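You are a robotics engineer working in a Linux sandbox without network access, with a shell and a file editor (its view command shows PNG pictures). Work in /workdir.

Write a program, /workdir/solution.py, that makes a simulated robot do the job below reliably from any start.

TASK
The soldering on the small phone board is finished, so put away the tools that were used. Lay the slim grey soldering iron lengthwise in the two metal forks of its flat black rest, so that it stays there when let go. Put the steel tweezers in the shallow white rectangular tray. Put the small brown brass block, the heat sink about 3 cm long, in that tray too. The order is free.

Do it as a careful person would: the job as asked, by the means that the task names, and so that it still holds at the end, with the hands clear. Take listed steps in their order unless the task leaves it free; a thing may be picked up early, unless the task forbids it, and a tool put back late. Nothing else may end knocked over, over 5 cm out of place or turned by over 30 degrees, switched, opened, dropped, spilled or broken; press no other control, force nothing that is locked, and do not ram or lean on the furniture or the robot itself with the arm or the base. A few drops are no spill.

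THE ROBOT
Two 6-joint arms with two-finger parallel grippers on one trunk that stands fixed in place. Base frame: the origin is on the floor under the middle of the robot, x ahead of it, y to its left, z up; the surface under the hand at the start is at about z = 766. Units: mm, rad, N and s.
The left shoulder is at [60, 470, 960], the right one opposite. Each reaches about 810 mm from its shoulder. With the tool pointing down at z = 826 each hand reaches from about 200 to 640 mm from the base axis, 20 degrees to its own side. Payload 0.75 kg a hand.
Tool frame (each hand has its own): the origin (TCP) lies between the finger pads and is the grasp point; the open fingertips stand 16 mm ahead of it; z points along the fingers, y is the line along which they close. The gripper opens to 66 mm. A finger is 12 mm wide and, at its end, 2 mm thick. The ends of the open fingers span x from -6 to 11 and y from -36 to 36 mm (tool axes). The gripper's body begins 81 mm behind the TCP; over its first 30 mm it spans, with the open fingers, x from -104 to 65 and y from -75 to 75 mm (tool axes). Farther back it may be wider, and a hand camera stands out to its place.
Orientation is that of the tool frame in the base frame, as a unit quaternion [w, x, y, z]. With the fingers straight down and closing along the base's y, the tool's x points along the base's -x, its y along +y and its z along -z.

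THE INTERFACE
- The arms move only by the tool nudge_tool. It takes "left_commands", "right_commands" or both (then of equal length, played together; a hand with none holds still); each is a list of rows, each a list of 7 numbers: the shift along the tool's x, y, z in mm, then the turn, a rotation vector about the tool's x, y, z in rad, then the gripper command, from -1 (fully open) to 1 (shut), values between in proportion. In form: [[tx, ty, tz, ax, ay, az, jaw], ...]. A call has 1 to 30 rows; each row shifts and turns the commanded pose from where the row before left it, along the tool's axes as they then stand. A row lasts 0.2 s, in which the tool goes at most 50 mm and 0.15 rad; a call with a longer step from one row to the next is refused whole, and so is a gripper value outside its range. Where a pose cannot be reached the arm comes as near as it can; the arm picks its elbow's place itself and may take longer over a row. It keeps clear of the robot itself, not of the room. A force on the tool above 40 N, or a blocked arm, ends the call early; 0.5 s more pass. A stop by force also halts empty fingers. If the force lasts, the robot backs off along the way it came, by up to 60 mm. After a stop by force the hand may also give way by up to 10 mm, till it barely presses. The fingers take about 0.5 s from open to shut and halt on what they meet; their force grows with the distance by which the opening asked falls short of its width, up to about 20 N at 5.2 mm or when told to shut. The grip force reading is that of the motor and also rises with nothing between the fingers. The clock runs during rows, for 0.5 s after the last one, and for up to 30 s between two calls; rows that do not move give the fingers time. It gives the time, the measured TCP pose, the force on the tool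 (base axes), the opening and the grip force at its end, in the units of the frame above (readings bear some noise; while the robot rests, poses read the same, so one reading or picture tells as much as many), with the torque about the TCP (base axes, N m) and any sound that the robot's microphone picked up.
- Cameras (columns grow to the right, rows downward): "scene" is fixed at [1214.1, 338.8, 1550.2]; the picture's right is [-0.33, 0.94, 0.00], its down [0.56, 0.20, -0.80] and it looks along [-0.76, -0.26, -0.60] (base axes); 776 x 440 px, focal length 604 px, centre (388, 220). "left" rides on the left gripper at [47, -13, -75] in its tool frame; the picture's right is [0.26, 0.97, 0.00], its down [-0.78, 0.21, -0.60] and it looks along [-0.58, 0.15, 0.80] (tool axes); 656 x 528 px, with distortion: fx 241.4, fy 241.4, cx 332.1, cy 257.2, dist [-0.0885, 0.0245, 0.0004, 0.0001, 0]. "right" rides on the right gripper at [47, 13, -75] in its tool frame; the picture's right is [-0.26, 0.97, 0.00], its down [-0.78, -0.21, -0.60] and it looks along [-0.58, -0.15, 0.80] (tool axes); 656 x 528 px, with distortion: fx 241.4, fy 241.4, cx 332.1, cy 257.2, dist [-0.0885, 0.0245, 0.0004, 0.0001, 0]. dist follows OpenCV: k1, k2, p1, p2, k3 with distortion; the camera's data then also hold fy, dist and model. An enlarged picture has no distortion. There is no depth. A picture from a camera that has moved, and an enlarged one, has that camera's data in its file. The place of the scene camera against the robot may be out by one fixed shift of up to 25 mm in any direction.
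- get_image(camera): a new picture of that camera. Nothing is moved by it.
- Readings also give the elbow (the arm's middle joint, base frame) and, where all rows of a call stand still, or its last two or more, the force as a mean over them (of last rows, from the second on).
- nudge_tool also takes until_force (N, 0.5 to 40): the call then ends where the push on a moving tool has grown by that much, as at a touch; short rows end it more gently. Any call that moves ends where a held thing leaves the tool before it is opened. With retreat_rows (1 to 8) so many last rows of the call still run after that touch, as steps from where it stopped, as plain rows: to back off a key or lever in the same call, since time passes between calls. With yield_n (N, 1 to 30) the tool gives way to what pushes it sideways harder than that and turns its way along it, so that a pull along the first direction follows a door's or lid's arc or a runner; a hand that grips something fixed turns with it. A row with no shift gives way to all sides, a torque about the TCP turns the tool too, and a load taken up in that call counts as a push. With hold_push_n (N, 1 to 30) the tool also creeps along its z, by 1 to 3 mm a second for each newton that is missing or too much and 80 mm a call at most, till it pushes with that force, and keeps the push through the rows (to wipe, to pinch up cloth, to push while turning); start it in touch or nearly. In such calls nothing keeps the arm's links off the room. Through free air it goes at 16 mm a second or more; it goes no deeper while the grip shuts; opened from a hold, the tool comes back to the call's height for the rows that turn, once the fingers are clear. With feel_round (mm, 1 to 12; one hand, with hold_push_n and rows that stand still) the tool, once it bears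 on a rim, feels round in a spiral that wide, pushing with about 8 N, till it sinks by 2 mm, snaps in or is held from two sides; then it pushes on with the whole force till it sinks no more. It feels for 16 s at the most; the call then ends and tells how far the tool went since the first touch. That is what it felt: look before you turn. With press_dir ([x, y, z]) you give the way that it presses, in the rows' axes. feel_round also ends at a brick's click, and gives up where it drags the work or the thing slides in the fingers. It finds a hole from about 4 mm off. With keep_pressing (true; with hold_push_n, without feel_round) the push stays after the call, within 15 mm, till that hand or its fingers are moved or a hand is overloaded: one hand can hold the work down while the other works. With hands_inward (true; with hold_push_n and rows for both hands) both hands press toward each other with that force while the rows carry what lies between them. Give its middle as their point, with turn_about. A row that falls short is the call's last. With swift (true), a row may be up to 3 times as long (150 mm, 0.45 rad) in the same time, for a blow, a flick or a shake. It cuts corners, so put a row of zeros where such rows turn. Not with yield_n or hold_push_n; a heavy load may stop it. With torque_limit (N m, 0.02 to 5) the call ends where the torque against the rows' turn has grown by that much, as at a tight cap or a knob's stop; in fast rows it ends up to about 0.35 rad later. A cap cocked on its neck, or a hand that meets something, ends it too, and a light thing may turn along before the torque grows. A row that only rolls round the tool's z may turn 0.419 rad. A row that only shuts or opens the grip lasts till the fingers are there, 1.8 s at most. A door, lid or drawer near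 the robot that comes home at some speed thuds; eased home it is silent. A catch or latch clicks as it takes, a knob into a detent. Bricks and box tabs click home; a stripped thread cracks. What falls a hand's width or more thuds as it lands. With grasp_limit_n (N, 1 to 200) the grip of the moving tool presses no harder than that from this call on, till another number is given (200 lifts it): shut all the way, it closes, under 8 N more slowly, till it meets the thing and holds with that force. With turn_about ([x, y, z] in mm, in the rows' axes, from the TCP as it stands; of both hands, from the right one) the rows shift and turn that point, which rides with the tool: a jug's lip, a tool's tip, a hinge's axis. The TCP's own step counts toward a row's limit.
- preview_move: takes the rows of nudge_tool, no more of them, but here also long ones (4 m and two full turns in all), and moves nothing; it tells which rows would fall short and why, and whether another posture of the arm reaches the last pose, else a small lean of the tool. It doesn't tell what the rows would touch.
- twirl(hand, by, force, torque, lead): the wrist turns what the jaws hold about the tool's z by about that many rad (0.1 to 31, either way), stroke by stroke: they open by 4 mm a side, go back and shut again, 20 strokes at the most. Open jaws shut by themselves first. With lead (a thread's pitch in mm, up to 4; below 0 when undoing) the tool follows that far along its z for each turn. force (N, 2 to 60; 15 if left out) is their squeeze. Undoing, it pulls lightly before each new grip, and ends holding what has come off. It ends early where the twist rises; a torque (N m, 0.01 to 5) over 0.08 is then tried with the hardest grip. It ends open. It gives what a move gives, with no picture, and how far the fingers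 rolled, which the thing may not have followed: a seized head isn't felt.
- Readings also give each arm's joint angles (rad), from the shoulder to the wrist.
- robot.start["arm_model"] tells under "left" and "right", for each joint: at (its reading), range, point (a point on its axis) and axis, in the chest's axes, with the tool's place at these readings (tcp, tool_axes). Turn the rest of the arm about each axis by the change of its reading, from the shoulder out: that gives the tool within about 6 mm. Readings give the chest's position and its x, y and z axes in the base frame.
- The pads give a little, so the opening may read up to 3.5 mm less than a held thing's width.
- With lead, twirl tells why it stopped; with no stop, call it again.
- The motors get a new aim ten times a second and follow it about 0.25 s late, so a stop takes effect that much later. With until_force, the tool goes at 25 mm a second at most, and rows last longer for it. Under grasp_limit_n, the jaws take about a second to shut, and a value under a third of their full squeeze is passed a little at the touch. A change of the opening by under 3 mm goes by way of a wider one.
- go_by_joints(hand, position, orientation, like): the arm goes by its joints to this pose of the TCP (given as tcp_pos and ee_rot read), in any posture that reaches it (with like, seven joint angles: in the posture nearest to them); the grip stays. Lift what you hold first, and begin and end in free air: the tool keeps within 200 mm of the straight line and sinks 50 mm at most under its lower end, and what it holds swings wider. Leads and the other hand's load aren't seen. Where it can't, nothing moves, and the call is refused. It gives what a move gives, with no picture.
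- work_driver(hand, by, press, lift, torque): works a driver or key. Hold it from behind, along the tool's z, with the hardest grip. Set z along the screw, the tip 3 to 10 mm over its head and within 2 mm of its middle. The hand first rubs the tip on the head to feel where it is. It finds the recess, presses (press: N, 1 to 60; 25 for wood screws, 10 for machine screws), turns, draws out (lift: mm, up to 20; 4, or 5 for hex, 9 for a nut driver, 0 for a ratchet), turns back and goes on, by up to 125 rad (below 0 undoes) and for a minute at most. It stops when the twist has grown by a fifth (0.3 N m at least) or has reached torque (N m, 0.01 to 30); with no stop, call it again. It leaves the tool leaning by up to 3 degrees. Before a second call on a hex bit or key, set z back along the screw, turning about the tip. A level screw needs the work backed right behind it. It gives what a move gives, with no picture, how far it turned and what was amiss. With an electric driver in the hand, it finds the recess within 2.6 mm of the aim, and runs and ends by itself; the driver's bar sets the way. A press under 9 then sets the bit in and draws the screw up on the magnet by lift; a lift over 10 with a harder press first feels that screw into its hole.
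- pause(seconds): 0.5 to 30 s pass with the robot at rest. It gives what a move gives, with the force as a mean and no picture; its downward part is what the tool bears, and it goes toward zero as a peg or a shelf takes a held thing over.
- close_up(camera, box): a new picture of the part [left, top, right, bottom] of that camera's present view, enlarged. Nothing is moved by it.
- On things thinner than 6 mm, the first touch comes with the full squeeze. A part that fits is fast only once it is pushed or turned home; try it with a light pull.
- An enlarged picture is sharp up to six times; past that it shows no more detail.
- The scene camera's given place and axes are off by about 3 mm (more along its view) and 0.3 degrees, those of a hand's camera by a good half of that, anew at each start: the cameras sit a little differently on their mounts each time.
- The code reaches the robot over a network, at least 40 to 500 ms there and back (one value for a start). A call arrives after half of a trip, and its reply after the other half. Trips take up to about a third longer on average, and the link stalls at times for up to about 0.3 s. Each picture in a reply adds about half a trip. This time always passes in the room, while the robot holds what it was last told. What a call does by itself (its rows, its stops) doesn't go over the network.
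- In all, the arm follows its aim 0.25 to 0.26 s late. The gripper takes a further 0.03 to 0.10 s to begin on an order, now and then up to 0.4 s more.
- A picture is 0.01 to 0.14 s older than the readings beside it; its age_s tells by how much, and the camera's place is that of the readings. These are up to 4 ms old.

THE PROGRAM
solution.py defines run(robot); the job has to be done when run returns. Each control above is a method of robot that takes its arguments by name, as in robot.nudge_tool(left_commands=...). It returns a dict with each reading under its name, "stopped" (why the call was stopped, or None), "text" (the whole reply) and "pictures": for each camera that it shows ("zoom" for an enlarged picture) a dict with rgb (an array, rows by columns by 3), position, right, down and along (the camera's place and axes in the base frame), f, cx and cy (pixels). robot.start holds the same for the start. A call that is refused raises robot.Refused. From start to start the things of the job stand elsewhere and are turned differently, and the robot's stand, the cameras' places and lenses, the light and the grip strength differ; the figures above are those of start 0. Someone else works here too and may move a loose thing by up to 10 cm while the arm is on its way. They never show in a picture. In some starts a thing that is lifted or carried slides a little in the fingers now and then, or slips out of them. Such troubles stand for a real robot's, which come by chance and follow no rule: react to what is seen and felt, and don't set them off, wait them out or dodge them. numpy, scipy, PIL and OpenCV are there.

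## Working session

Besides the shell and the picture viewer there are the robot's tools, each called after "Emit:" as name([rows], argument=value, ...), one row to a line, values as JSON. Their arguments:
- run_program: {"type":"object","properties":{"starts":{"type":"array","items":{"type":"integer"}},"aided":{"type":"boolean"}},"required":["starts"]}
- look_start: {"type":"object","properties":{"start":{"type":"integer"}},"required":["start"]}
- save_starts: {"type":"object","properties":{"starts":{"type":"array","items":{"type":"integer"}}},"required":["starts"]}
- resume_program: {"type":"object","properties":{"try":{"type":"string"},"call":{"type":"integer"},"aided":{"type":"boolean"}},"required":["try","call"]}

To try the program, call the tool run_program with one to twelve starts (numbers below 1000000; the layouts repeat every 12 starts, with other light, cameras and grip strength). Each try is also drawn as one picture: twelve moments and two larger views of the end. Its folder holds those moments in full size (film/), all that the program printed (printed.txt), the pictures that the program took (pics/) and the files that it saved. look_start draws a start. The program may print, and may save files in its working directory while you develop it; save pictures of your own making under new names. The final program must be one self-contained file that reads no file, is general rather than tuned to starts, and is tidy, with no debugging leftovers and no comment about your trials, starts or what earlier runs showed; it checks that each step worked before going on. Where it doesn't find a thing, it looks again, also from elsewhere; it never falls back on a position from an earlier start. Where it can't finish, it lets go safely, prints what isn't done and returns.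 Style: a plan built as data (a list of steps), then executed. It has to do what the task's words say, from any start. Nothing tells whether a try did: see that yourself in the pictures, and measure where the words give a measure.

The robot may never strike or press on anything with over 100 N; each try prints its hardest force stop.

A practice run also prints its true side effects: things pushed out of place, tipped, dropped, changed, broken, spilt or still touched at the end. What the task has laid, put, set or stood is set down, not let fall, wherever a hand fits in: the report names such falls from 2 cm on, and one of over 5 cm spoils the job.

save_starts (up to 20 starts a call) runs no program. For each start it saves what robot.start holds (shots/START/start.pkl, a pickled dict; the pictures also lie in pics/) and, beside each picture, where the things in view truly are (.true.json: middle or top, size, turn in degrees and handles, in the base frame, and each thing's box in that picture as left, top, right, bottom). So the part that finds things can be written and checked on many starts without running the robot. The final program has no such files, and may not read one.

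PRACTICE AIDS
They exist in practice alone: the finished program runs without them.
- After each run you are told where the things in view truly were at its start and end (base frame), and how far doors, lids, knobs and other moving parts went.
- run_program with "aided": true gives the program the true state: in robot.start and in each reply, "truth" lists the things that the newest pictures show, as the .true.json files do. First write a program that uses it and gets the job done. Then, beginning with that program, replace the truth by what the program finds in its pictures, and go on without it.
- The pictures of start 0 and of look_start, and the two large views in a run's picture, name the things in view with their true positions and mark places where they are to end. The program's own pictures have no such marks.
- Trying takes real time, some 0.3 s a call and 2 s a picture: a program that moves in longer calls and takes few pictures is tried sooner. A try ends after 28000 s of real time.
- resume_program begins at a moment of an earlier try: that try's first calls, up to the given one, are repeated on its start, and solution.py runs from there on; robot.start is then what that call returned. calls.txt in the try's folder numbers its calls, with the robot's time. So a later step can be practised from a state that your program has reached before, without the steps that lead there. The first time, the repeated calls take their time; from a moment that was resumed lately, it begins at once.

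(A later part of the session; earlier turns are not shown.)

```bash
cd /workdir && sed -n 760,1170p solution.py
```

```text
    def drawn_in(self, tool, span):
        """The pose, shifted so that the wrist is no farther from the shoulder than span."""
        return Pose(tool.p - unit(self.wrist(tool) - self.shoulder) * max(0, self.span(tool) - span), tool.R)

    def joints(self, tool):
        """The joints' angles, axes and points for a tool pose, with the elbow up."""
        upper, lower, _ = self.links
        wrist, span, fingers = self.wrist(tool), self.span(tool), tool.R[:, 2]
        ahead, side, _ = turn(bearing(wrist - self.shoulder) * UP).T
        rise = np.arccos(np.clip((upper ** 2 + span ** 2 - lower ** 2) / (2 * upper * span), -1, 1))
        elbow = self.shoulder + turn(-rise * side) @ (wrist - self.shoulder) * upper / span
        forearm = unit(wrist - elbow)
        hinge = unit(np.cross(forearm, fingers))
        axes = np.array([UP, side, side, forearm, hinge, fingers])
        before = np.array([EX, UP, elbow - self.shoulder, side, forearm, hinge])
        after = np.array([ahead, elbow - self.shoulder, forearm, hinge, fingers, tool.R[:, 1]])
        angles = np.arctan2((np.cross(before, after) * axes).sum(1), (before * after).sum(1))
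        return angles, axes, np.array([self.shoulder, self.shoulder, elbow, wrist, wrist, wrist])

    def parts(self):
        """Convex point sets that hold the gripper and the forearm."""
        tool, cube = self.tool, lattice(*[(-32, 32)] * 3)
        forearm = np.vstack([joint + cube for joint in self.joints(tool)[2][2:4]])
        return [tool(part) for part in finger_parts(self.opening, False)] + [forearm]

    def strain(self, tool):
        """How awkward a pose, as it would be read, is for the arm: 0 when easy, infinite when out of the question."""
        angles, span = self.joints(tool)[0], self.span(tool)
        if span > self.STRETCH or angles[1] > 1.39 or not 0.15 < angles[4] < 2.1 or abs(angles[5]) > 2.85:
            return np.inf
        return (max(0, span - 515) / 25) ** 2 + (max(0, 0.6 - angles[4]) / 0.2) ** 2 + (angles[5] / 2.4) ** 4

    def error(self, read):
        """What must be added to a read pose to get the true one, as the located pictures, the near ones most, tell."""
        def basis(pose):
            _, axes, points = self.joints(pose)
            axes, points = np.vstack([axes, np.eye(3)]), np.vstack([points, np.tile([450, 0, MAT], (3, 1))])
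            turns = np.hstack([np.cross(axes, pose.p - points), axes]).T
            return np.hstack([turns[:, :6], np.eye(6, 3), turns[:, 6:]])

        normal, pull = np.diag(self.DOUBTS ** -2), np.zeros(12)
        for fix in self.fixes:
            tool = fix.camera @ self.mount.inverse()
            lever = np.eye(6)
            lever[:3, 3:] = np.cross(np.eye(3), tool.p - fix.camera.p).T
            away = norm((read - fix.read) * np.repeat([1, 100], 3))
            unmodelled = np.diag(np.repeat([0.15, 0.001], 3) * (1 + away / 25)) ** 2
            slope = basis(fix.read)
            weighted = slope.T @ np.linalg.inv(lever @ fix.covariance @ lever.T + unmodelled)
            normal, pull = normal + weighted @ slope, pull + weighted @ (tool - fix.read)
        return basis(read) @ np.linalg.solve(normal, pull)

    @property
    def tool(self):
        return self.read.moved(self.error(self.read))

    def reading(self, tool):
        """What the arm will read when the tool is at this pose."""
        return tool.moved(-self.error(tool.moved(-self.error(tool))))

    def led(self, pose, leads):
        """The command whose joints lead those of the pose by so much."""
        _, axes, points = self.joints(pose)
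        for point, vector in zip(points[::-1], (axes * leads[:, None])[::-1]):
            pose = pose.swung(point, vector)
        return pose

    def send(self, commands, jaws=None):
        """Play the commanded poses, a row each. Gives whether they ran to their end."""
        rows, before = [], (self.command, self.jaw)
        for k, pose in enumerate(commands):
            step = self.command.inverse() @ pose
            self.command, self.jaw = pose, self.jaw if jaws is None else jaws[k]
            rows.append([float(value) for value in (*step.p, *turn_vector(step.R), self.jaw)])
            if len(rows) == 30 or k == len(commands) - 1:
                try:
                    reply = self.robot.nudge_tool(**{self.name + "_commands": rows})
                except self.robot.Refused as refusal:
                    self.command, self.jaw = before
                    raise Setback(str(refusal)) from refusal
                before = self.command, self.jaw
                self.note(reply)
                if reply["stopped"] or "out of reach" in reply["text"]:
                    self.command = self.read
                    return False
                rows = []
        return True

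    def path(self, aim, pace):
        """Poses from here to the aim, as straight as the arm's reach lets, turning the way that the wrist can."""
        start = self.read

        def heading(pose):
            outward = bearing(pose.p - self.shoulder)
            return outward + wrap(bearing(pose.R[:, 1]) - np.pi / 2 - outward)

        spin = (heading(aim) - heading(start)) * UP
        tilt = turn_vector(turn(-spin) @ aim.R @ start.R.T)
        length = max(norm(aim.p - start.p), 280 * (norm(spin) + norm(tilt)))
        shares = (1 - np.cos(np.linspace(0, np.pi, 3 + int(np.pi / 2 * length / pace)))) / 2
        line = [Pose(start.p + s * (aim.p - start.p), turn(s * spin) @ turn(s * tilt) @ start.R) for s in shares]
        spans = np.interp(shares, (0, 1), np.maximum([self.span(start), self.span(aim)], 560))
        return list(map(self.drawn_in, line, spans))

    def stroke(self, aim, pace):
        """Go to a read pose once, each joint led by its friction, and learn from where the joints come to rest."""
        path = self.path(aim, pace)
        angles = np.array([self.joints(pose)[0] for pose in path])
        steps = np.diff(angles, axis=0)
        ways = np.sign(steps) * (abs(steps).sum(0) > [0.0005, 0.0006, 0.001, 0.002, 0.002, 0.003])
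        middle, half = self.leads.mean(0), np.diff(self.leads, axis=0)[0] / 2
        commands = [self.led(pose, middle + half * way) for pose, way in zip(path, [ways[0] * 0.8, *ways])]
        if not self.send(commands + [commands[-1], self.led(aim, middle)]):
            return False
        short = angles[-1] - self.joints(self.read)[0]
        self.leads = np.clip(self.leads + 0.8 * short * (ways[-1] == [[-1], [1]]),
                             self.LEADS - 0.016, self.LEADS + 0.016)
        return True

    def move(self, tool, pace=28.0, within=6.0, strokes=5):
        """Bring the tool to a pose of the bench frame. pace: the longest step, in mm a row."""
        aim, stops = self.reading(tool), 0
        if self.span(aim) > self.STRETCH + 30:
            raise Setback(f"the {self.name} arm does not reach")
        aim = self.drawn_in(aim, self.STRETCH + 6)
        for count in range(strokes):
            stops += not self.stroke(aim, pace)
            if self.load and self.opening < EMPTY:
                self.load = None
                self.open(self.release, rows=4)
                raise Setback("it slipped out of the fingers")
            miss = norm((aim - self.read) * np.repeat([1, 60], 3))
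            if miss < within + 0.3 * count or stops > 2:
                break
        if miss > within + 12:
            raise Setback(f"the {self.name} arm was held up")

    def open(self, opening, rows=1):
        jaws = np.linspace(1 - 2 * self.opening / WIDE, 1 - 2 * opening / WIDE, rows + 1).clip(-1, 1)
        self.send([self.command] * (rows + 2), [*jaws[1:], jaws[-1], jaws[-1]])

    def travel(self, goal):
        """Take the empty hand to a pose, over all that stands on the mat."""
        tool = self.tool
        if tool.p[2] < MAT + 85:
            self.move(tool.raised(MAT + 95 - tool.p[2]), 20)
        self.move(goal.raised(max(0, MAT + 95 - goal.p[2])), 38)

    def park(self):
        """Draw the empty hand back. It first leaves the bench's side: upward at the start, later inward."""
        tool, home = self.tool, Pose(np.array([250.0, 230 * self.side, 1060]), pointing(0))
        if norm(tool.p - home.p) > 30:
            outward = self.side * tool.p[1] - 150
            if outward > 0 and self.fixes:
                self.travel(Pose(tool.p - min(outward, 60) * self.side * EY, tool.R))
            elif outward > 0 and tool.p[2] < home.p[2]:
                self.move(tool.raised(home.p[2] - tool.p[2]))
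            self.travel(home)
        if self.opening < WIDE - 1:
            self.open(WIDE)


# ---------------------------------------------------------------- where to grip, and where to set down

Grasp = namedtuple("Grasp", "arm hold tool")           # tool: the tool's pose in the thing's frame
OPEN_BY, RELEASE_BY = 13.0, 8.0                        # how much wider than the thing the fingers come and go


def finger_points(opening):
    points = np.array([(x, opening / 2 + y, z) for z in (16, 12, 7, 0, -10, -22) for y in (0, 3.3 - 0.13 * z)
                       for x in np.linspace(-4.1 + 0.18 * z, 13.3 - 0.3 * z, 5)])
    return np.vstack([points, points * (1, -1, 1)])


@lru_cache
def finger_sweep(opening):
    """Points of the space that the fingers pass through as they shut."""
    return np.vstack([finger_points(width) for width in np.arange(opening, 0, -2)])


def distance(points, kind, pose):
    """How near the points come to a thing; below 0 where they are inside one of its boxes."""
    points = pose.inverse()(points)
    return gaps(points, kind.boxes).min() if kind.boxes else norm(points[:, None] - kind.points[::9]).min() - 1.5


def footprints(points):
    """A search tree of where these points are, as seen from above."""
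    return KDTree(np.vstack([points[:, :2], (9999, 9999)]))


def crowding(room):
    """The cost of leaving the fingers only so much room."""
    return 0.3 * max(0, 6 - room) ** 2 if room > -0.5 else np.inf


def posture(arm, tool, fence):
    """The cost of a tool pose: for the arm's strain, for leaning, and for a gripper's body that comes low,
    or near the fence, which is the y beyond which tall things stand."""
    body = tool(np.vstack(BODY))
    headroom, leeway = body[:, 2].min() - MAT, fence - body[:, 1].max()
    if headroom < 20 or leeway < 0:
        return np.inf
    lean = np.arccos(np.clip(-tool.R[2, 2], -1, 1))
    return (arm.strain(tool.moved(-arm.offset)) + (lean / 0.3) ** 2 + (max(0, 55 - headroom) / 15) ** 2
            + (max(0, 25 - leeway) / 12) ** 2)


def ways_to_grip(kind, pose):
    """Tool poses that put the pads on a thing, each with its cost and its hold."""
    leans = np.arange(-20, 26 if kind.rolls else 46, 5) * DEG
    skews = np.array([0, -7, 7, -14, 14]) * DEG
    for hold, side, lean, skew in product(kind.holds, (1, -1), leans, skews):
        across, point = side * pose.R @ hold.across, pose(hold.point)
        if abs(across[2]) < 0.6:
            yaw = bearing(across) - np.pi / 2 + (0 if kind.rolls else skew)
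            axes = pointing(yaw, lean)
            tool = Pose(point - axes @ PAD, axes)
            tool = tool.raised(point[2] - hold.depth - tool(TIP_CORNERS)[:, 2].min())
            if kind.rolls:
                tool = tool.swung(point, skew * pose.R[:, 0]).raised(6 * abs(skew))
            squeeze = max(0, (pose.R @ hold.flare)[:2] @ axes[:2, 2] - 0.2)
            yield hold.cost + abs(skew) * (6 if kind.rolls else 20) + 60 * squeeze, hold, tool


def seat_in_forks():
    """The iron's pose in the rest's frame: its barrel in the low fork, its steel shaft in the high one."""
    shaft = 56.0
    return level(*(FORK_SEATS[1] + (-shaft, 0, iron_radius(shaft))))


def berths_in_forks(pose, outline, others):
    """Poses in the rest's frame for the iron, each with its cost."""
    return [(0.0, seat_in_forks() @ Pose(0 * UP, turn(roll * DEG * EX))) for roll in range(-40, 41, 4)]


def lies_in_forks(kind, pose):
    """Whether the iron, at this pose in the rest's frame, lies on the seats of both forks."""
    if pose.R[0, 0] < 0.95 or abs(pose.R[2, 0]) > 2.2 * DEG:
        return False
    spots = (FORK_SEATS[:, 0] - pose.p[0]) / pose.R[0, 0]
    off = pose(np.outer(spots, EX)) - FORK_SEATS - np.outer(iron_radius(spots), UP)
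    return 48 < spots[1] < 75 and (abs(off) < (1, FORK_GAP + 1, 4)).all()


def berths_in_tray(pose, outline, others):
    """Poses in the tray's frame for a thing that now has this one, each with a cost for the lack of room round it."""
    flat = pose.levelled().R
    outline = outline @ flat.T
    height = TRAY_FLOOR - outline[:, 2].min()
    outline = outline[outline[:, 2] + height < TRAY_RIM + 3, :2].astype(np.float32)
    outline = along(ring(cv2.convexHull(outline)[:, 0]), 3.0)[0]
    taken = footprints(others)
    berths = []
    for yaw in wrap(np.arange(0, 2 * np.pi, 3 / norm(outline).max())):
        points = outline @ turn(yaw * UP)[:2, :2].T
        low, high = -TRAY_INSIDE - points.min(0), TRAY_INSIDE - points.max(0)
        if (low < high).all():
            spots = lattice(np.linspace(low[0], high[0], 24), np.linspace(low[1], high[1], 15))
            room = np.minimum(np.minimum(spots - low, high - spots).min(1),
                              taken.query(spots[:, None] + points)[0].min(1) - 1.5)
            for half in np.split(np.arange(len(spots)), 2):
                k = half[room[half].argmax()]
                if room[k] > 0:
                    berths.append((30 / (1 + room[k]) + 0.4 * abs(yaw),
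                                   level(*spots[k], height, yaw) @ Pose(0 * UP, flat)))
    return berths


def lies_in_tray(kind, pose):
    """Whether a thing, at this pose in the tray's frame, is down below the rim on every side."""
    points = pose(kind.points)
    beyond = np.hstack([points[:, :2] - TRAY_INSIDE, -points[:, :2] - TRAY_INSIDE]).T
    return all(side.max() < 4 and points[side > side.max() - 3, 2].min() < TRAY_RIM - 1.5 for side in beyond)


# ---------------------------------------------------------------- looking

class Eyes:
    """Takes the pictures and keeps track of where the things are."""

    STATIONS = {"left": ((380, 140, 950, 0), (500, 130, 940, 15)), "right": ((360, -70, 950, 0), (440, -70, 940, 15))}

    def __init__(self, robot, arms):
        self.robot, self.arms = robot, arms
        self.scene = View(robot.start["pictures"]["scene"])
        self.bench, self.views, self.tops = None, [], []
        self.places, self.former = {}, {}               # the things' poses, and where held or missing ones last lay

    def close_up(self, camera, whole, box):
        return CloseUp(self.robot.close_up(camera=camera, box=[float(v) for v in box])["pictures"]["zoom"], whole)

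    def scene_part(self, corner, zoom):
        size = np.array(self.scene.rgb.shape[1::-1])
        corner = np.clip(corner, 0, size - size / zoom)
        view = self.close_up("scene", self.scene, [*corner, *(corner + size / zoom)])
        for arm in self.arms:
            for part in arm.parts():
                view.hide(part)
        return view

    def scene_tiles(self):
        size = np.array(self.scene.rgb.shape[1::-1])
        corners = self.scene.project(lattice((280, 720), (-230, 340), (MAT,))).clip(0, size)
        spans = zip(corners.min(0), corners.max(0), size / 3)
        return [self.scene_part(corner, 3) for corner in
                lattice(*(np.linspace(a, b - tile, int((b - a - 5) / (tile - 4)) + 1) for a, b, tile in spans))]

    def scene_around(self, points):
        size, at = np.array(self.scene.rgb.shape[1::-1]), self.scene.project(points)
        zoom = np.clip((size / (np.ptp(at, axis=0) + 24)).min(), 1, 5)
        return self.scene_part((at.min(0) + at.max(0) - size / zoom) / 2, zoom)

    def hand_views(self, arm, enlarged=False):
        """What a hand's camera shows, posed by the arm's readings, with the fingers left out."""
        tool = arm.tool
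        views = [View(self.robot.get_image(camera=arm.name)["pictures"][arm.name])]
        views[0].pose = tool @ arm.mount
        if enlarged:
            height, width = views[0].rgb.shape[:2]
            views.append(self.close_up(arm.name, views[0], [width / 4, 0, width * 3 / 4, height / 2]))
        return views

    @staticmethod
    def mask(arm, views):
        for view, part in product(views, finger_parts(arm.opening, True)):
            view.hide((view.pose @ arm.mount.inverse())(part))

    def locate(self, arm, view):
        """Locate a hand's view on the map, and let the arm learn from it."""
        covariance = self.bench.locate(view, 7)
        if covariance is None:
            covariance = self.bench.locate(view, 25)
        if covariance is not None:
            arm.fixes.append(Fix(arm.read, view.pose, covariance))
        view.pose = arm.tool @ arm.mount

    def survey(self, shift=(0, 0, 0)):
        """Picture the whole bench: with the scene camera while the arms are out of its way, then from both hands."""
        for arm in self.arms:
            arm.park()
        tiles, shots = self.scene_tiles(), []
        for arm in self.arms:
            for *place, lean in self.STATIONS[arm.name]:
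                arm.move(Pose(np.add(place, shift), pointing(0, lean * DEG)))
                shots.append((arm, arm.read, self.hand_views(arm, enlarged=True)))
            arm.park()
        if self.bench is None:
            self.calibrate(shots)
        for arm, _, views in shots:
            self.mask(arm, views)
        self.views = tiles + [view for *_, views in shots for view in views]
        if self.bench is None:
            self.draw_map(tiles, [views[0] for *_, views in shots])
        for arm, read, (view, _) in shots:
            covariance = self.bench.locate(view, 7)
            if covariance is not None:
                arm.fixes.append(Fix(read, view.pose, covariance))
                arm.offset = arm.error(read)
        self.tops = [TopView(tiles)] + [TopView(views) for *_, views in shots]
        for kind in list(self.places):
            with suppress(Setback):
                self.confirm(kind, self.views, doubt=2.0)

    def calibrate(self, shots):
        for arm, _, (view, _) in shots:
            view.pose = arm.mount
        for arm in self.arms:
            arm.calibrate([view for owner, _, views in shots if owner is arm for view in views])
        for arm, read, (view, _) in shots:
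            view.pose = read @ arm.mount

    def draw_map(self, tiles, views):
        """Make the bench map. Its scale comes roughly from the hands' heights, then from things of known size."""
        def rescale(factor):
            scaled = bench.rescale(factor)
            for view in views:
                view.pose = scaled(view.pose)

        bench, heights = Bench(tiles), {view: view.pose.p[2] - MAT for view in views}
        located = [view for view in views if bench.locate(view, 35) is not None]
        if len(located) < 2:
            raise Setback("the hands' pictures do not match the scene camera's")
        bench.settle(located)
        located += [view for view in views if view not in located and bench.locate(view, 50) is not None]
        rescale(np.mean([heights[view] / (view.pose.p[2] - MAT) for view in located]))
        tops, sizes = [TopView([view]) for view in located], []
        for kind in (TRAY, REST):
            if pose := detect(kind, tops, self.views):
                sizes.append(best(fit(kind.shape, pose, self.views, (9, 9, 6, 0.1, 0.1, 0.1), reach, stretch=0.015)
                                  for reach in (1.0, 2.5)).scale)
        rescale(1 / np.mean(sizes or 1))
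        self.bench = bench

    def screens(self, kind):
        return [(other, pose) for other, pose in self.places.items() if other.boxes and other is not kind]

    def find(self, kind):
        """Find a thing in the last survey, or else in new ones from other places."""
        for shift, slack in ((None, 0.05), ((25, 25, -25), 0.09), ((-35, -70, 0), 0.14)):
            if shift:
                self.survey(shift)
            pose = detect(kind, self.tops, self.views, self.screens(kind), self.former.get(kind), slack)
            if pose:
                self.places[kind] = pose
                return
        raise Setback(f"no {kind.name} to be seen anywhere")

    def clutter(self, kind):
        """Points near a thing where the survey shows neither it nor bare ground; none if the ground is motley."""
```

```bash
cd /workdir && cat dev/t54.py && ls runs | tail -60 | tr '\n' ' ' && python3 dev/t54.py 15 2>&1 | tail -90
```

```text
import glob,re,sys,numpy as np
np.set_printoptions(precision=1,suppress=True,linewidth=200)
for f in sorted(glob.glob('runs/0*/log.txt')):
    if int(f[5:8])<int(sys.argv[1]): continue
    step=None;T=None;g=None;yaw=0
    L=open(f).read().splitlines()
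    for i,l in enumerate(L):
        if 'STEP' in l: step=l.split('STEP ')[1].strip()
        m=re.search(r'TRUTH brass heat sink \((.*)\)',l)
        if m: T=np.array(m[1].split(),float)
        m=re.search(r'detect heat sink .*@(.*?),',l)
        if m: yaw=float(m[1])
        m=re.search(r'grasp (\w+) \(.*\] ([\d.]+) 2.* ([\d.]+) \[.*yaw (\S+) z \[(.*?)\] span (\d+)',l)
        if m and 'heat' in step: z=np.array(m[5].split(),float); g=f"w {m[2]} cost {m[3]:6} rel yaw {(float(m[4])-yaw+180)%360-180:5.0f} lean {np.degrees(np.arccos(-z[2].clip(-1,1))):3.0f} span {m[6]}"
        if 'at grasp' in l and 'heat' in step: T0=T; e=np.array(re.search(r'\[(.*?)\]',l)[1].split(),float)[:3]
        if ' closed' in l and 'heat' in step:
            ins=[x for x in L[i:i+14] if 'inspect' in x]
            print(f[5:-8].ljust(13),g,'err',e,'moved',T-T0,l.split()[-1], np.array(re.search(r'\) \[(.*?)\]',ins[0])[1].split(),float) if ins and re.search(r'\) \[(.*?)\]',ins[0]) else '')
013_start81 014_start82 014_start83 014_start84 014_start85 015_start76 016_start86 016_start87 016_start88 016_start89 016_start90 017_start90 017_start91 017_start92 017_start93 018_start93 018_start94 018_start95 018_start96 018_start97 018_start98 019_start100 019_start101 019_start102 019_start104 019_start107 019_start99 020_start107 021_start100 021_start102 021_start107 022_start100 022_start93 023_start100 023_start93 024_start108 024_start110 024_start111 024_start112 024_start114 024_start117 024_start118 024_start119 025_start1000 025_start1001 025_start1002 025_start1003 025_start1004 025_start1005 025_start1006 025_start1007 025_start1008 025_start1009 025_start1010 025_start1011 026_start1006 027_start1002 028_start1002 029_start124 029_start129 016_start86   w 24.5 cost 12.684 rel yaw   -91 lean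  30 span 563 err [ 1.1  0.2 -0.4] moved [1. 1. 0. 0.] 23.5 [-0.5  0.1 -0.8 -0.1 -4.4 -1.4]
016_start86   w 17.5 cost 9.644  rel yaw  -180 lean  11 span 579 err [-1.1  1.2  0.5] moved [-1.  1.  0. -2.] 16.2 [-0.2  0.4 -1.8  0.3 -5.   3.4]
016_start87   w 24.5 cost 26.787 rel yaw  -104 lean  35 span 586 err [-0.8  0.6 -1.7] moved [ 2. -1.  0. -9.] 23.8 [-0.  -0.1  2.1  0.5 -0.2  5.4]
016_start88   w 17.5 cost 9.699  rel yaw  -180 lean  24 span 556 err [-0.  -0.1 -1. ] moved [0. 1. 0. 3.] 16.4 [ 0.2 -0.1 -0.4 -0.   0.2 -0.9]
016_start89   w 17.5 cost 4.882  rel yaw    -0 lean  11 span 535 err [-0.7  0.7 -1. ] moved [0. 1. 0. 0.] 16.1 [-0.3 -0.  -0.3 -0.  -0.1  0.2]
016_start89   w 24.5 cost 7.795  rel yaw    90 lean   0 span 542 err [-0.4  0.4 -0.3] moved [0. 0. 0. 1.] 23.7 [ 0.2  0.   0.  -0.   1.1 -1.5]
016_start90   w 24.5 cost 29.161 rel yaw    97 lean  35 span 594 err [-0.3 -0.4 -0. ] moved [-2.  1.  1.  9.] 23.7 [-1.4 -0.   3.5 -0.1 -2.1 -6.8]
016_start90   w 24.5 cost 26.667 rel yaw   105 lean  35 span 592 err [ 0.4  0.7 -1. ] moved [1. 1. 0. 3.] 23.4 [-1.6  0.2  1.6 -0.2 -1.4 -2.7]
017_start90   w 24.5 cost 30.007 rel yaw    96 lean  35 span 594 err [-0.5 -0.5 -0.3] moved [-2.  1.  0.  8.] 23.7 [-1.  -0.   4.1 -0.  -2.4 -5.7]
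017_start90   w 24.5 cost 27.914 rel yaw    98 lean  35 span 591 err [ 0.6 -0.8  3.9] moved [ 9. -6.  3.  6.] 22.5 [-7.6  0.8  4.5 -0.   0.9 -3.4]
017_start91   w 17.5 cost 7.877  rel yaw   179 lean  14 span 555 err [ 0.1 -0.1 -0.4] moved [0. 0. 0. 0.] 16.1 [ 0.1  0.  -0.5 -0.   0.3  0.1]
017_start91   w 24.5 cost 5.273  rel yaw    90 lean  11 span 520 err [ 0.   0.7 -2.4] moved [0. 2. 0. 4.] 23.6 [ 0.7  0.4 -0.9 -0.1 -5.5 -1.8]
017_start92   w 17.5 cost 6.792  rel yaw    -0 lean  20 span 545 err [-0.3  0.2 -1.4] moved [ 0.  1.  0. -1.] 16.2 [-0.4 -0.  -0.5  0.   0.   1.4]
017_start92   w 24.5 cost 10.074 rel yaw   -83 lean  11 span 563 err [ 1.  -0.3  0.6] moved [ 1. -1.  0.  1.] 24.6 [-1.6 -0.1  5.3  0.   0.  -1.2]
017_start93   w 24.5 cost 13.603 rel yaw    91 lean  30 span 565 err [ 0.3  0.8 -0.7] moved [1. 2. 0. 2.] 23.7 [-0.2  0.1 -0.  -0.  -0.1 -1.7]
017_start93   w 24.5 cost 13.247 rel yaw    93 lean  24 span 568 err [-0.3 -1.1 -1.6] moved [1. 0. 0. 1.] 23.7 [ 0.   0.   0.2  0.   0.4 -0.7]
018_start93   w 24.5 cost 13.855 rel yaw    90 lean  30 span 564 err [ 0.3 -0.3  0.5] moved [7. 0. 1. 4.] 22.9 [-7.   0.4  2.  -0.1 10.1 -2. ]
018_start93   w 24.5 cost 14.145 rel yaw    90 lean  24 span 572 err [ 0.2  0.6 -1.2] moved [0. 1. 0. 1.] 23.8 [-0.2  0.  -0.3  0.   0.3 -0.9]
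018_start94   w 24.5 cost 10.567 rel yaw    90 lean  24 span 560 err [-0.3 -0.2  0.2] moved [0. 1. 0. 0.] 23.7 [ 0.6  0.  -0.8 -0.   0.9 -0.1]
018_start94   w 24.5 cost 8.18   rel yaw    90 lean  20 span 549 err [-0.1 -0.  -0.6] moved [0. 1. 0. 1.] 23.7 [-0.6  0.   0.2  0.   0.4 -1.3]
018_start95   w 17.5 cost 6.791  rel yaw  -180 lean  14 span 529 err [-0.3  0.2 -1.3] moved [1. 1. 0. 4.] 16.2 [-0.2  0.3 -0.7 -0.4  0.5 -5.5]
018_start96   w 17.5 cost 14.352 rel yaw     0 lean  30 span 567 err [-0.5  0.4 -0.4] moved [ 0.  0.  0. -1.] 16.4 [-0.2 -0.  -0.5  0.   0.7  1. ]
018_start97   w 17.5 cost 14.841 rel yaw    -0 lean  24 span 570 err [-0.4 -0.3 -0.8] moved [-1.  0.  0.  0.] 16.1 [-0.6  0.   0.1  0.   0.1  0. ]
018_start97   w 17.5 cost 4.743  rel yaw     0 lean  11 span 529 err [ 1.   0.4 -0.4] moved [1. 1. 0. 1.] 15.9 [-1.2  0.  -0.4 -0.  -0.1  0.8]
018_start98   w 24.5 cost 14.933 rel yaw   -90 lean  30 span 562 err [-0.8 -0.1 -0.9] moved [ 0. -1.  0.  1.] 23.7 [-0.2 -0.  -0.5  0.  -0.3 -0. ]
018_start98   w 17.5 cost 3.571  rel yaw   180 lean   0 span 526 err [ 0.1 -0.8  0.5] moved [0. 0. 0. 1.] 16.3 [ 0.2  0.  -0.2  0.  -0.7 -0.1]
019_start100  w 17.5 cost 10.267 rel yaw  -180 lean  24 span 555 err [ 0.3  0.  -0.4] moved [0. 0. 0. 0.] 16.5 [ 0.1 -0.  -0.5  0.  -0.8  0.1]
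019_start101  w 17.5 cost 4.558  rel yaw     0 lean  11 span 537 err [ 0.6 -0.5 -0.4] moved [0. 0. 0. 0.] 15.9 [-0.6  0.  -0.4  0.  -0.1  0.3]
019_start102  w 24.5 cost 19.542 rel yaw    90 lean  30 span 581 err [ 0.7 -0.5  0.6] moved [ 5. -6.  1.  2.] 22.8 [-7.   0.8  2.3 -0.   9.9 -4.2]
019_start104  w 17.5 cost 8.526  rel yaw    -0 lean  20 span 549 err [ 0.2  0.1 -0.8] moved [ 0.  1.  0. -2.] 16.1 [-0.2 -0.  -0.6 -0.   0.3  1.4]
019_start107  w 17.5 cost 8.173  rel yaw   180 lean  24 span 530 err [-0.6 -0.1  0.6] moved [23. -8.  0. -1.] 0. 
019_start107  w 17.5 cost 11.653 rel yaw   180 lean  24 span 555 err [ 0.8 -0.   0.1] moved [10. -3.  0.  1.] 14.7 [-10.2   0.1   3.8   0.    0.3  -1.5]
019_start99   w 17.5 cost 32.813 rel yaw  -166 lean  40 span 587 err [ 0.9 -0.3  0.1] moved [ 15. -31.   0.  -3.] 0. 
Traceback (most recent call last):
  File "/workdir/dev/t54.py", line 14, in <module>
    if m and 'heat' in step: z=np.array(m[5].split(),float); g=f"w {m[2]} cost {m[3]:6} rel yaw {(float(m[4])-yaw+180)%360-180:5.0f} lean {np.degrees(np.arccos(-z[2].clip(-1,1))):3.0f} span {m[6]}"
             ^^^^^^^^^^^^^^
TypeError: argument of type 'NoneType' is not iterable
```

Emit:
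run_program(starts=[1012,1013,1014,1015,1016,1017,1018,1019,1020,1021,1022,1023])

```text
start 1012: the program ran to its end; ended at 393 s after 188 calls; force stops 0; side effects: none; picture: runs/030_start1012/film.png
truly, at the start (base frame, mm): soldering iron middle [362.0, -36.0, 776.0], turned -27.0 degrees; iron rest top [446.0, -51.0, 803.0], turned 150.0 degrees; steel tweezers middle [411.0, 148.0, 775.0], turned 173.0 degrees; parts tray top [460.0, 220.0, 770.0], turned -92.0 degrees; brass heat sink middle [592.0, 126.0, 774.0], turned 161.0 degrees; round opening pick middle [445.0, -150.0, 770.0], turned -90.0 degrees; dirty usb cable middle [454.0, -117.0, 771.0]; iron rest middle [458.0, -58.0, 800.0], turned -119.0 degrees; red backing film middle [465.0, -140.0, 770.0], turned -90.0 degrees; hot air wand middle [382.0, 381.0, 902.0], turned -96.0 degrees; uv torch button middle [520.0, -177.0, 786.0], slid to -0.0 (shut 0.0, open 2.0); brown usb-c plug middle [495.0, -168.0, 769.0], turned -76.0 degrees; steel spudger middle [498.0, -259.0, 804.0], turned 121.0 degrees; black usb-c plug middle [411.0, -238.0, 763.0], turned -86.0 degrees; cable tag middle [395.0, -245.0, 762.0], turned -90.0 degrees; glue tube middle [392.0, -262.0, 775.0], turned -93.0 degrees
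truly, at the end (base frame, mm): soldering iron middle [431.0, -41.0, 806.0], turned -117.0 degrees; iron rest top [446.0, -51.0, 803.0], turned 150.0 degrees; steel tweezers middle [460.0, 226.0, 775.0], turned -154.0 degrees; parts tray top [460.0, 221.0, 770.0], turned -91.0 degrees; brass heat sink middle [445.0, 186.0, 776.0], turned -172.0 degrees; hot air wand middle [382.0, 381.0, 902.0], turned -96.0 degrees; red test plug middle [381.0, 332.0, 811.0], turned -99.0 degrees; black test plug middle [371.0, 342.0, 805.0], turned -99.0 degrees; glue cap middle [334.0, -259.0, 767.0], turned -93.0 degrees; glue tube middle [392.0, -262.0, 775.0], turned -93.0 degrees; meter range dial middle [424.0, 343.0, 802.0], turned to -0.0 degrees (shut -120.0, open 120.0); gold usb-c plug middle [388.0, -297.0, 763.0], turned -96.0 degrees; meter max button middle [458.0, 312.0, 802.0], slid to -0.0 (shut 0.0, open 2.0); black usb-c plug middle [411.0, -238.0, 763.0], turned -86.0 degrees; charging port board middle [392.0, -318.0, 760.0], turned -90.0 degrees; tweezer leaf middle [451.0, 223.0, 775.0], turned to -0.0 degrees (shut 0.0, open 10.0)
truly, parts that move: uv torch button slides from 0 (shut) to 2 (open) mm: -0 at the start, -0 to -0 on the way, -0 at the end; iron temperature knob turns from -120 (shut) to 120 (open) degrees: 0 at the start, 0 to 0 on the way, 0 at the end; meter range dial turns from -120 (shut) to 120 (open) degrees: -0 at the start, -0 to -0 on the way, -0 at the end; tweezer leaf turns from 0 (shut) to 10 (open) degrees: -0 at the start, -0 to 10.5 on the way, -0 at the end; meter max button slides from 0 (shut) to 2 (open) mm: -0 at the start, -0 to -0 on the way, -0 at the end
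Setback with the heat sink, at approach: no heat sink in the place last seen
Done: the soldering iron into the iron rest
Done: the tweezers into the tray
Done: the heat sink into the tray

start 1013: the program ran to its end; ended at 435 s after 188 calls; force stops 0; side effects: none; picture: runs/030_start1013/film.png
truly, at the start (base frame, mm): soldering iron middle [364.0, -36.0, 776.0], turned -25.0 degrees; iron rest top [445.0, -53.0, 803.0], turned 148.0 degrees; steel tweezers middle [411.0, 148.0, 775.0], turned 172.0 degrees; parts tray top [460.0, 220.0, 770.0], turned -92.0 degrees; brass heat sink middle [519.0, 127.0, 774.0], turned -52.0 degrees; hot air wand middle [382.0, 381.0, 902.0], turned -96.0 degrees; red test plug middle [381.0, 332.0, 811.0], turned -99.0 degrees; meter max button middle [458.0, 312.0, 802.0], slid to -0.0 (shut 0.0, open 2.0); meter range dial middle [424.0, 343.0, 802.0], turned to -0.0 degrees (shut -120.0, open 120.0); black test plug middle [371.0, 342.0, 805.0], turned -99.0 degrees; meter hold button middle [466.0, 363.0, 798.0], slid to -0.0 (shut 0.0, open 2.0); multimeter middle [457.0, 336.0, 781.0], turned -99.0 degrees; parts tray middle [460.0, 220.0, 774.0], turned -90.0 degrees; iron rest middle [456.0, -60.0, 800.0], turned -121.0 degrees; iron temperature knob middle [351.0, 462.0, 849.0], turned to 0.0 degrees (shut -120.0, open 120.0); tweezer leaf middle [402.0, 150.0, 775.0], turned to -0.0 degrees (shut 0.0, open 10.0)
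truly, at the end (base frame, mm): soldering iron middle [431.0, -43.0, 806.0], turned -120.0 degrees; iron rest top [445.0, -54.0, 802.0], turned 148.0 degrees; steel tweezers middle [464.0, 222.0, 775.0], turned -151.0 degrees; parts tray top [460.0, 220.0, 770.0], turned -92.0 degrees; brass heat sink middle [443.0, 193.0, 776.0], turned -76.0 degrees; hot air wand middle [382.0, 381.0, 902.0], turned -96.0 degrees; red test plug middle [381.0, 332.0, 811.0], turned -99.0 degrees; black test plug middle [371.0, 342.0, 805.0], turned -99.0 degrees; glue cap middle [334.0, -259.0, 767.0], turned -93.0 degrees; glue tube middle [392.0, -262.0, 775.0], turned -93.0 degrees; meter range dial middle [424.0, 343.0, 802.0], turned to -0.0 degrees (shut -120.0, open 120.0); gold usb-c plug middle [388.0, -297.0, 763.0], turned -96.0 degrees; black usb-c plug middle [411.0, -238.0, 763.0], turned -86.0 degrees; meter max button middle [458.0, 312.0, 802.0], slid to -0.0 (shut 0.0, open 2.0); charging port board middle [392.0, -318.0, 760.0], turned -90.0 degrees; tweezer leaf middle [455.0, 218.0, 775.0], turned to -0.0 degrees (shut 0.0, open 10.0)
truly, parts that move: meter max button slides from 0 (shut) to 2 (open) mm: -0 at the start, -0 to -0 on the way, -0 at the end; meter range dial turns from -120 (shut) to 120 (open) degrees: -0 at the start, -0 to -0 on the way, -0 at the end; meter hold button slides from 0 (shut) to 2 (open) mm: -0 at the start, -0 to -0 on the way, -0 at the end; iron temperature knob turns from -120 (shut) to 120 (open) degrees: 0 at the start, 0 to 0 on the way, 0 at the end; tweezer leaf turns from 0 (shut) to 10 (open) degrees: -0 at the start, -0 to 10.5 on the way, -0 at the end; uv torch button slides from 0 (shut) to 2 (open) mm: -0 at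 the start, -0 to -0 on the way, -0 at the end
Setback with the heat sink, at approach: no heat sink in the place last seen
Done: the soldering iron into the iron rest
Done: the tweezers into the tray
Done: the heat sink into the tray

start 1014: the program ran to its end; ended at 443 s after 189 calls; force stops 0; side effects: none; picture: runs/030_start1014/film.png
truly, at the start (base frame, mm): soldering iron middle [416.0, -37.0, 776.0], turned -23.0 degrees; iron rest top [497.0, -49.0, 804.0], turned 153.0 degrees; steel tweezers middle [461.0, 149.0, 775.0], turned 173.0 degrees; parts tray top [510.0, 220.0, 770.0], turned -92.0 degrees; brass heat sink middle [674.0, 128.0, 774.0], turned -158.0 degrees; hot air wand middle [432.0, 381.0, 902.0], turned -96.0 degrees; red test plug middle [430.0, 332.0, 811.0], turned -99.0 degrees; black test plug middle [421.0, 342.0, 805.0], turned -99.0 degrees; meter range dial middle [474.0, 343.0, 802.0], turned to -0.0 degrees (shut -120.0, open 120.0); meter max button middle [508.0, 312.0, 802.0], slid to -0.0 (shut 0.0, open 2.0); tweezer leaf middle [452.0, 151.0, 775.0], turned to -0.0 degrees (shut 0.0, open 10.0); parts tray middle [510.0, 220.0, 774.0], turned -90.0 degrees; multimeter middle [507.0, 336.0, 781.0], turned -99.0 degrees; iron temperature knob middle [401.0, 463.0, 849.0], turned to 0.0 degrees (shut -120.0, open 120.0); sim holder middle [450.0, 74.0, 772.0], turned -83.0 degrees; phone main board middle [472.0, 83.0, 771.0], turned -83.0 degrees
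truly, at the end (base frame, mm): soldering iron middle [481.0, -38.0, 807.0], turned -117.0 degrees; iron rest top [497.0, -49.0, 804.0], turned 153.0 degrees; steel tweezers middle [516.0, 219.0, 775.0], turned 149.0 degrees; parts tray top [510.0, 220.0, 770.0], turned -92.0 degrees; brass heat sink middle [527.0, 192.0, 776.0], turned -102.0 degrees; hot air wand middle [432.0, 381.0, 902.0], turned -96.0 degrees; glue cap middle [384.0, -259.0, 767.0], turned -93.0 degrees; red test plug middle [430.0, 332.0, 811.0], turned -99.0 degrees; black test plug middle [421.0, 342.0, 805.0], turned -99.0 degrees; glue tube middle [442.0, -262.0, 775.0], turned -93.0 degrees; gold usb-c plug middle [438.0, -297.0, 763.0], turned -96.0 degrees; charging port board middle [442.0, -318.0, 760.0], turned -90.0 degrees; black usb-c plug middle [461.0, -238.0, 763.0], turned -86.0 degrees; meter range dial middle [474.0, 343.0, 802.0], turned to -0.0 degrees (shut -120.0, open 120.0); sim holder middle [450.0, 74.0, 772.0], turned -83.0 degrees; meter max button middle [508.0, 312.0, 802.0], slid to -0.0 (shut 0.0, open 2.0)
truly, parts that move: meter range dial turns from -120 (shut) to 120 (open) degrees: -0 at the start, -0 to -0 on the way, -0 at the end; meter max button slides from 0 (shut) to 2 (open) mm: -0 at the start, -0 to -0 on the way, -0 at the end; tweezer leaf turns from 0 (shut) to 10 (open) degrees: -0 at the start, -0 to 10.5 on the way, -0 at the end; iron temperature knob turns from -120 (shut) to 120 (open) degrees: 0 at the start, 0 to 0 on the way, 0 at the end; uv torch button slides from 0 (shut) to 2 (open) mm: -0 at the start, -0 to -0 on the way, -0 at the end
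Setback with the heat sink, at approach: no heat sink in the place last seen
Done: the soldering iron into the iron rest
Done: the tweezers into the tray
Done: the heat sink into the tray

start 1015: the program ran to its end; ended at 343 s after 157 calls; force stops 0; side effects: none; picture: runs/030_start1015/film.png
truly, at the start (base frame, mm): soldering iron middle [363.0, -36.0, 776.0], turned -26.0 degrees; iron rest top [446.0, -51.0, 803.0], turned 150.0 degrees; steel tweezers middle [411.0, 148.0, 775.0], turned 173.0 degrees; parts tray top [460.0, 220.0, 770.0], turned -92.0 degrees; brass heat sink middle [539.0, 139.0, 774.0], turned -108.0 degrees; hot air wand middle [382.0, 381.0, 902.0], turned -96.0 degrees; red test plug middle [381.0, 332.0, 811.0], turned -99.0 degrees; black test plug middle [371.0, 342.0, 805.0], turned -99.0 degrees; meter range dial middle [424.0, 343.0, 802.0], turned to -0.0 degrees (shut -120.0, open 120.0); meter max button middle [458.0, 312.0, 802.0], slid to -0.0 (shut 0.0, open 2.0); meter hold button middle [466.0, 363.0, 798.0], slid to -0.0 (shut 0.0, open 2.0); multimeter middle [457.0, 336.0, 781.0], turned -99.0 degrees; iron temperature knob middle [351.0, 462.0, 849.0], turned to 0.0 degrees (shut -120.0, open 120.0); parts tray middle [460.0, 220.0, 774.0], turned -90.0 degrees; tweezer leaf middle [402.0, 150.0, 775.0], turned to -0.0 degrees (shut 0.0, open 10.0); iron switch middle [354.0, 461.0, 801.0], slid to -0.0 (shut 0.0, open 12.0)
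truly, at the end (base frame, mm): soldering iron middle [432.0, -38.0, 806.0], turned -119.0 degrees; iron rest top [447.0, -49.0, 803.0], turned 150.0 degrees; steel tweezers middle [466.0, 217.0, 775.0], turned 149.0 degrees; parts tray top [460.0, 220.0, 770.0], turned -92.0 degrees; brass heat sink middle [449.0, 253.0, 774.0], turned 126.0 degrees; hot air wand middle [382.0, 381.0, 902.0], turned -96.0 degrees; red test plug middle [381.0, 332.0, 811.0], turned -99.0 degrees; black test plug middle [371.0, 342.0, 805.0], turned -99.0 degrees; glue cap middle [334.0, -259.0, 767.0], turned -93.0 degrees; glue tube middle [392.0, -262.0, 775.0], turned -93.0 degrees; meter range dial middle [424.0, 343.0, 802.0], turned to -0.0 degrees (shut -120.0, open 120.0); gold usb-c plug middle [388.0, -297.0, 763.0], turned -96.0 degrees; black usb-c plug middle [411.0, -238.0, 763.0], turned -86.0 degrees; meter max button middle [458.0, 312.0, 802.0], slid to -0.0 (shut 0.0, open 2.0); charging port board middle [392.0, -318.0, 760.0], turned -90.0 degrees; tweezer leaf middle [459.0, 223.0, 775.0], turned to -0.0 degrees (shut 0.0, open 10.0)
truly, parts that move: meter range dial turns from -120 (shut) to 120 (open) degrees: -0 at the start, -0 to -0 on the way, -0 at the end; meter max button slides from 0 (shut) to 2 (open) mm: -0 at the start, -0 to -0 on the way, -0 at the end; meter hold button slides from 0 (shut) to 2 (open) mm: -0 at the start, -0 to -0 on the way, -0 at the end; iron temperature knob turns from -120 (shut) to 120 (open) degrees: 0 at the start, 0 to 0 on the way, 0 at the end; tweezer leaf turns from 0 (shut) to 10 (open) degrees: -0 at the start, -0 to 10.5 on the way, -0 at the end; iron switch slides from 0 (shut) to 12 (open) mm: -0 at the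 start, -0 to -0 on the way, -0 at the end; uv torch button slides from 0 (shut) to 2 (open) mm: -0 at the start, -0 to -0 on the way, -0 at the end
Done: the soldering iron into the iron rest
Done: the tweezers into the tray
Done: the heat sink into the tray

start 1016: the program ran to its end; ended at 361 s after 155 calls; force stops 0; side effects: none; picture: runs/030_start1016/film.png
truly, at the start (base frame, mm): soldering iron middle [416.0, -37.0, 776.0], turned -23.0 degrees; iron rest top [497.0, -52.0, 804.0], turned 153.0 degrees; steel tweezers middle [461.0, 148.0, 775.0], turned 172.0 degrees; parts tray top [510.0, 220.0, 770.0], turned -92.0 degrees; brass heat sink middle [568.0, 121.0, 774.0], turned -51.0 degrees; hot air wand middle [432.0, 381.0, 902.0], turned -96.0 degrees; red test plug middle [431.0, 332.0, 811.0], turned -99.0 degrees; meter max button middle [508.0, 312.0, 802.0], slid to -0.0 (shut 0.0, open 2.0); black test plug middle [421.0, 342.0, 805.0], turned -99.0 degrees; meter range dial middle [474.0, 343.0, 802.0], turned to -0.0 degrees (shut -120.0, open 120.0); meter hold button middle [516.0, 363.0, 798.0], slid to -0.0 (shut 0.0, open 2.0); multimeter middle [507.0, 336.0, 781.0], turned -99.0 degrees; parts tray middle [510.0, 220.0, 774.0], turned -90.0 degrees; tweezer leaf middle [452.0, 150.0, 775.0], turned to -0.0 degrees (shut 0.0, open 10.0); iron temperature knob middle [401.0, 462.0, 849.0], turned to 0.0 degrees (shut -120.0, open 120.0); iron rest middle [509.0, -57.0, 801.0], turned -116.0 degrees
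truly, at the end (base frame, mm): soldering iron middle [481.0, -41.0, 807.0], turned -110.0 degrees; iron rest top [496.0, -49.0, 804.0], turned 153.0 degrees; steel tweezers middle [511.0, 224.0, 775.0], turned -150.0 degrees; parts tray top [511.0, 220.0, 770.0], turned -92.0 degrees; brass heat sink middle [522.0, 250.0, 774.0], turned 18.0 degrees; hot air wand middle [432.0, 381.0, 902.0], turned -96.0 degrees; glue cap middle [384.0, -259.0, 767.0], turned -93.0 degrees; red test plug middle [431.0, 332.0, 811.0], turned -99.0 degrees; black test plug middle [421.0, 342.0, 805.0], turned -99.0 degrees; glue tube middle [442.0, -262.0, 775.0], turned -93.0 degrees; gold usb-c plug middle [438.0, -297.0, 763.0], turned -96.0 degrees; charging port board middle [442.0, -318.0, 760.0], turned -90.0 degrees; black usb-c plug middle [461.0, -238.0, 763.0], turned -86.0 degrees; meter range dial middle [474.0, 343.0, 802.0], turned to -0.0 degrees (shut -120.0, open 120.0); meter max button middle [508.0, 312.0, 802.0], slid to -0.0 (shut 0.0, open 2.0); sim holder middle [450.0, 74.0, 772.0], turned -83.0 degrees
truly, parts that move: meter max button slides from 0 (shut) to 2 (open) mm: -0 at the start, -0 to -0 on the way, -0 at the end; meter range dial turns from -120 (shut) to 120 (open) degrees: -0 at the start, -0 to -0 on the way, -0 at the end; meter hold button slides from 0 (shut) to 2 (open) mm: -0 at the start, -0 to -0 on the way, -0 at the end; tweezer leaf turns from 0 (shut) to 10 (open) degrees: -0 at the start, -0 to 10.5 on the way, -0 at the end; iron temperature knob turns from -120 (shut) to 120 (open) degrees: 0 at the start, 0 to 0 on the way, 0 at the end; air flow knob turns from -120 (shut) to 120 (open) degrees: -120 at the start, -120 to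 -120 on the way, -120 at the end; uv torch button slides from 0 (shut) to 2 (open) mm: -0 at the start, -0 to -0 on the way, -0 at the end
Done: the soldering iron into the iron rest
Done: the tweezers into the tray
Done: the heat sink into the tray

start 1017: the program ran to its end; ended at 336 s after 157 calls; force stops 0; side effects: none; picture: runs/030_start1017/film.png
truly, at the start (base frame, mm): soldering iron middle [362.0, -36.0, 776.0], turned -27.0 degrees; iron rest top [446.0, -51.0, 803.0], turned 150.0 degrees; steel tweezers middle [411.0, 148.0, 775.0], turned 173.0 degrees; parts tray top [460.0, 220.0, 770.0], turned -92.0 degrees; brass heat sink middle [600.0, 111.0, 774.0], turned -103.0 degrees; hot air wand middle [382.0, 381.0, 902.0], turned -96.0 degrees; red test plug middle [381.0, 332.0, 811.0], turned -99.0 degrees; meter max button middle [458.0, 312.0, 802.0], slid to -0.0 (shut 0.0, open 2.0); black test plug middle [371.0, 342.0, 805.0], turned -99.0 degrees; tweezer leaf middle [402.0, 150.0, 775.0], turned to -0.0 degrees (shut 0.0, open 10.0); meter range dial middle [424.0, 343.0, 802.0], turned to -0.0 degrees (shut -120.0, open 120.0); parts tray middle [460.0, 220.0, 774.0], turned -90.0 degrees; iron rest middle [457.0, -57.0, 801.0], turned -119.0 degrees; dirty usb cable middle [454.0, -117.0, 771.0]; round opening pick middle [445.0, -150.0, 770.0], turned -90.0 degrees; red backing film middle [465.0, -140.0, 770.0], turned -90.0 degrees
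truly, at the end (base frame, mm): soldering iron middle [431.0, -39.0, 807.0], turned -119.0 degrees; iron rest top [446.0, -51.0, 803.0], turned 150.0 degrees; steel tweezers middle [461.0, 222.0, 775.0], turned -151.0 degrees; parts tray top [460.0, 220.0, 770.0], turned -92.0 degrees; brass heat sink middle [469.0, 248.0, 774.0], turned -78.0 degrees; hot air wand middle [382.0, 381.0, 902.0], turned -96.0 degrees; red test plug middle [381.0, 332.0, 811.0], turned -99.0 degrees; glue cap middle [334.0, -259.0, 767.0], turned -93.0 degrees; black test plug middle [371.0, 342.0, 805.0], turned -99.0 degrees; glue tube middle [392.0, -262.0, 775.0], turned -93.0 degrees; gold usb-c plug middle [388.0, -297.0, 763.0], turned -96.0 degrees; meter range dial middle [424.0, 343.0, 802.0], turned to -0.0 degrees (shut -120.0, open 120.0); iron temperature knob middle [351.0, 462.0, 849.0], turned to 0.0 degrees (shut -120.0, open 120.0); black usb-c plug middle [411.0, -238.0, 763.0], turned -86.0 degrees; charging port board middle [392.0, -318.0, 760.0], turned -90.0 degrees; meter max button middle [458.0, 312.0, 802.0], slid to -0.0 (shut 0.0, open 2.0)
truly, parts that move: meter max button slides from 0 (shut) to 2 (open) mm: -0 at the start, -0 to -0 on the way, -0 at the end; tweezer leaf turns from 0 (shut) to 10 (open) degrees: -0 at the start, -0 to 8.5 on the way, -0 at the end; meter range dial turns from -120 (shut) to 120 (open) degrees: -0 at the start, -0 to -0 on the way, -0 at the end; uv torch button slides from 0 (shut) to 2 (open) mm: -0 at the start, -0 to -0 on the way, -0 at the end; iron temperature knob turns from -120 (shut) to 120 (open) degrees: 0 at the start, 0 to 0 on the way, 0 at the end; meter hold button slides from 0 (shut) to 2 (open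) mm: -0 at the start, -0 to -0 on the way, -0 at the end
Done: the soldering iron into the iron rest
Done: the tweezers into the tray
Done: the heat sink into the tray

start 1018: the program ran to its end; ended at 328 s after 149 calls; force stops 0; side effects: none; picture: runs/030_start1018/film.png
truly, at the start (base frame, mm): soldering iron middle [366.0, -87.0, 776.0], turned -23.0 degrees; iron rest top [447.0, -102.0, 804.0], turned 153.0 degrees; steel tweezers middle [411.0, 98.0, 775.0], turned 173.0 degrees; parts tray top [460.0, 170.0, 770.0], turned -92.0 degrees; brass heat sink middle [538.0, 67.0, 774.0], turned -105.0 degrees; hot air wand middle [382.0, 331.0, 902.0], turned -96.0 degrees; red test plug middle [381.0, 282.0, 811.0], turned -99.0 degrees; black test plug middle [371.0, 292.0, 805.0], turned -99.0 degrees; meter range dial middle [424.0, 293.0, 802.0], turned to -0.0 degrees (shut -120.0, open 120.0); meter max button middle [458.0, 262.0, 802.0], slid to -0.0 (shut 0.0, open 2.0); multimeter middle [457.0, 286.0, 781.0], turned -99.0 degrees; parts tray middle [460.0, 170.0, 774.0], turned -90.0 degrees; meter hold button middle [466.0, 313.0, 798.0], slid to -0.0 (shut 0.0, open 2.0); tweezer leaf middle [402.0, 100.0, 775.0], turned to -0.0 degrees (shut 0.0, open 10.0); round opening pick middle [445.0, -200.0, 770.0], turned -90.0 degrees; iron temperature knob middle [351.0, 412.0, 849.0], turned to 0.0 degrees (shut -120.0, open 120.0)
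truly, at the end (base frame, mm): soldering iron middle [433.0, -91.0, 807.0], turned -116.0 degrees; iron rest top [447.0, -100.0, 804.0], turned 153.0 degrees; steel tweezers middle [464.0, 173.0, 775.0], turned -152.0 degrees; parts tray top [460.0, 170.0, 770.0], turned -92.0 degrees; brass heat sink middle [471.0, 197.0, 774.0], turned -67.0 degrees; hot air wand middle [382.0, 331.0, 902.0], turned -96.0 degrees; red test plug middle [381.0, 282.0, 811.0], turned -99.0 degrees; black test plug middle [371.0, 292.0, 805.0], turned -99.0 degrees; meter range dial middle [424.0, 293.0, 802.0], turned to -0.0 degrees (shut -120.0, open 120.0); glue cap middle [334.0, -309.0, 767.0], turned -93.0 degrees; iron switch middle [354.0, 411.0, 801.0], slid to -0.0 (shut 0.0, open 12.0); meter max button middle [458.0, 262.0, 802.0], slid to -0.0 (shut 0.0, open 2.0); glue tube middle [392.0, -312.0, 775.0], turned -93.0 degrees; black usb-c plug middle [411.0, -288.0, 763.0], turned -86.0 degrees; multimeter middle [457.0, 286.0, 781.0], turned -99.0 degrees; hot air switch middle [351.0, 455.0, 801.0], slid to -0.0 (shut 0.0, open 12.0)
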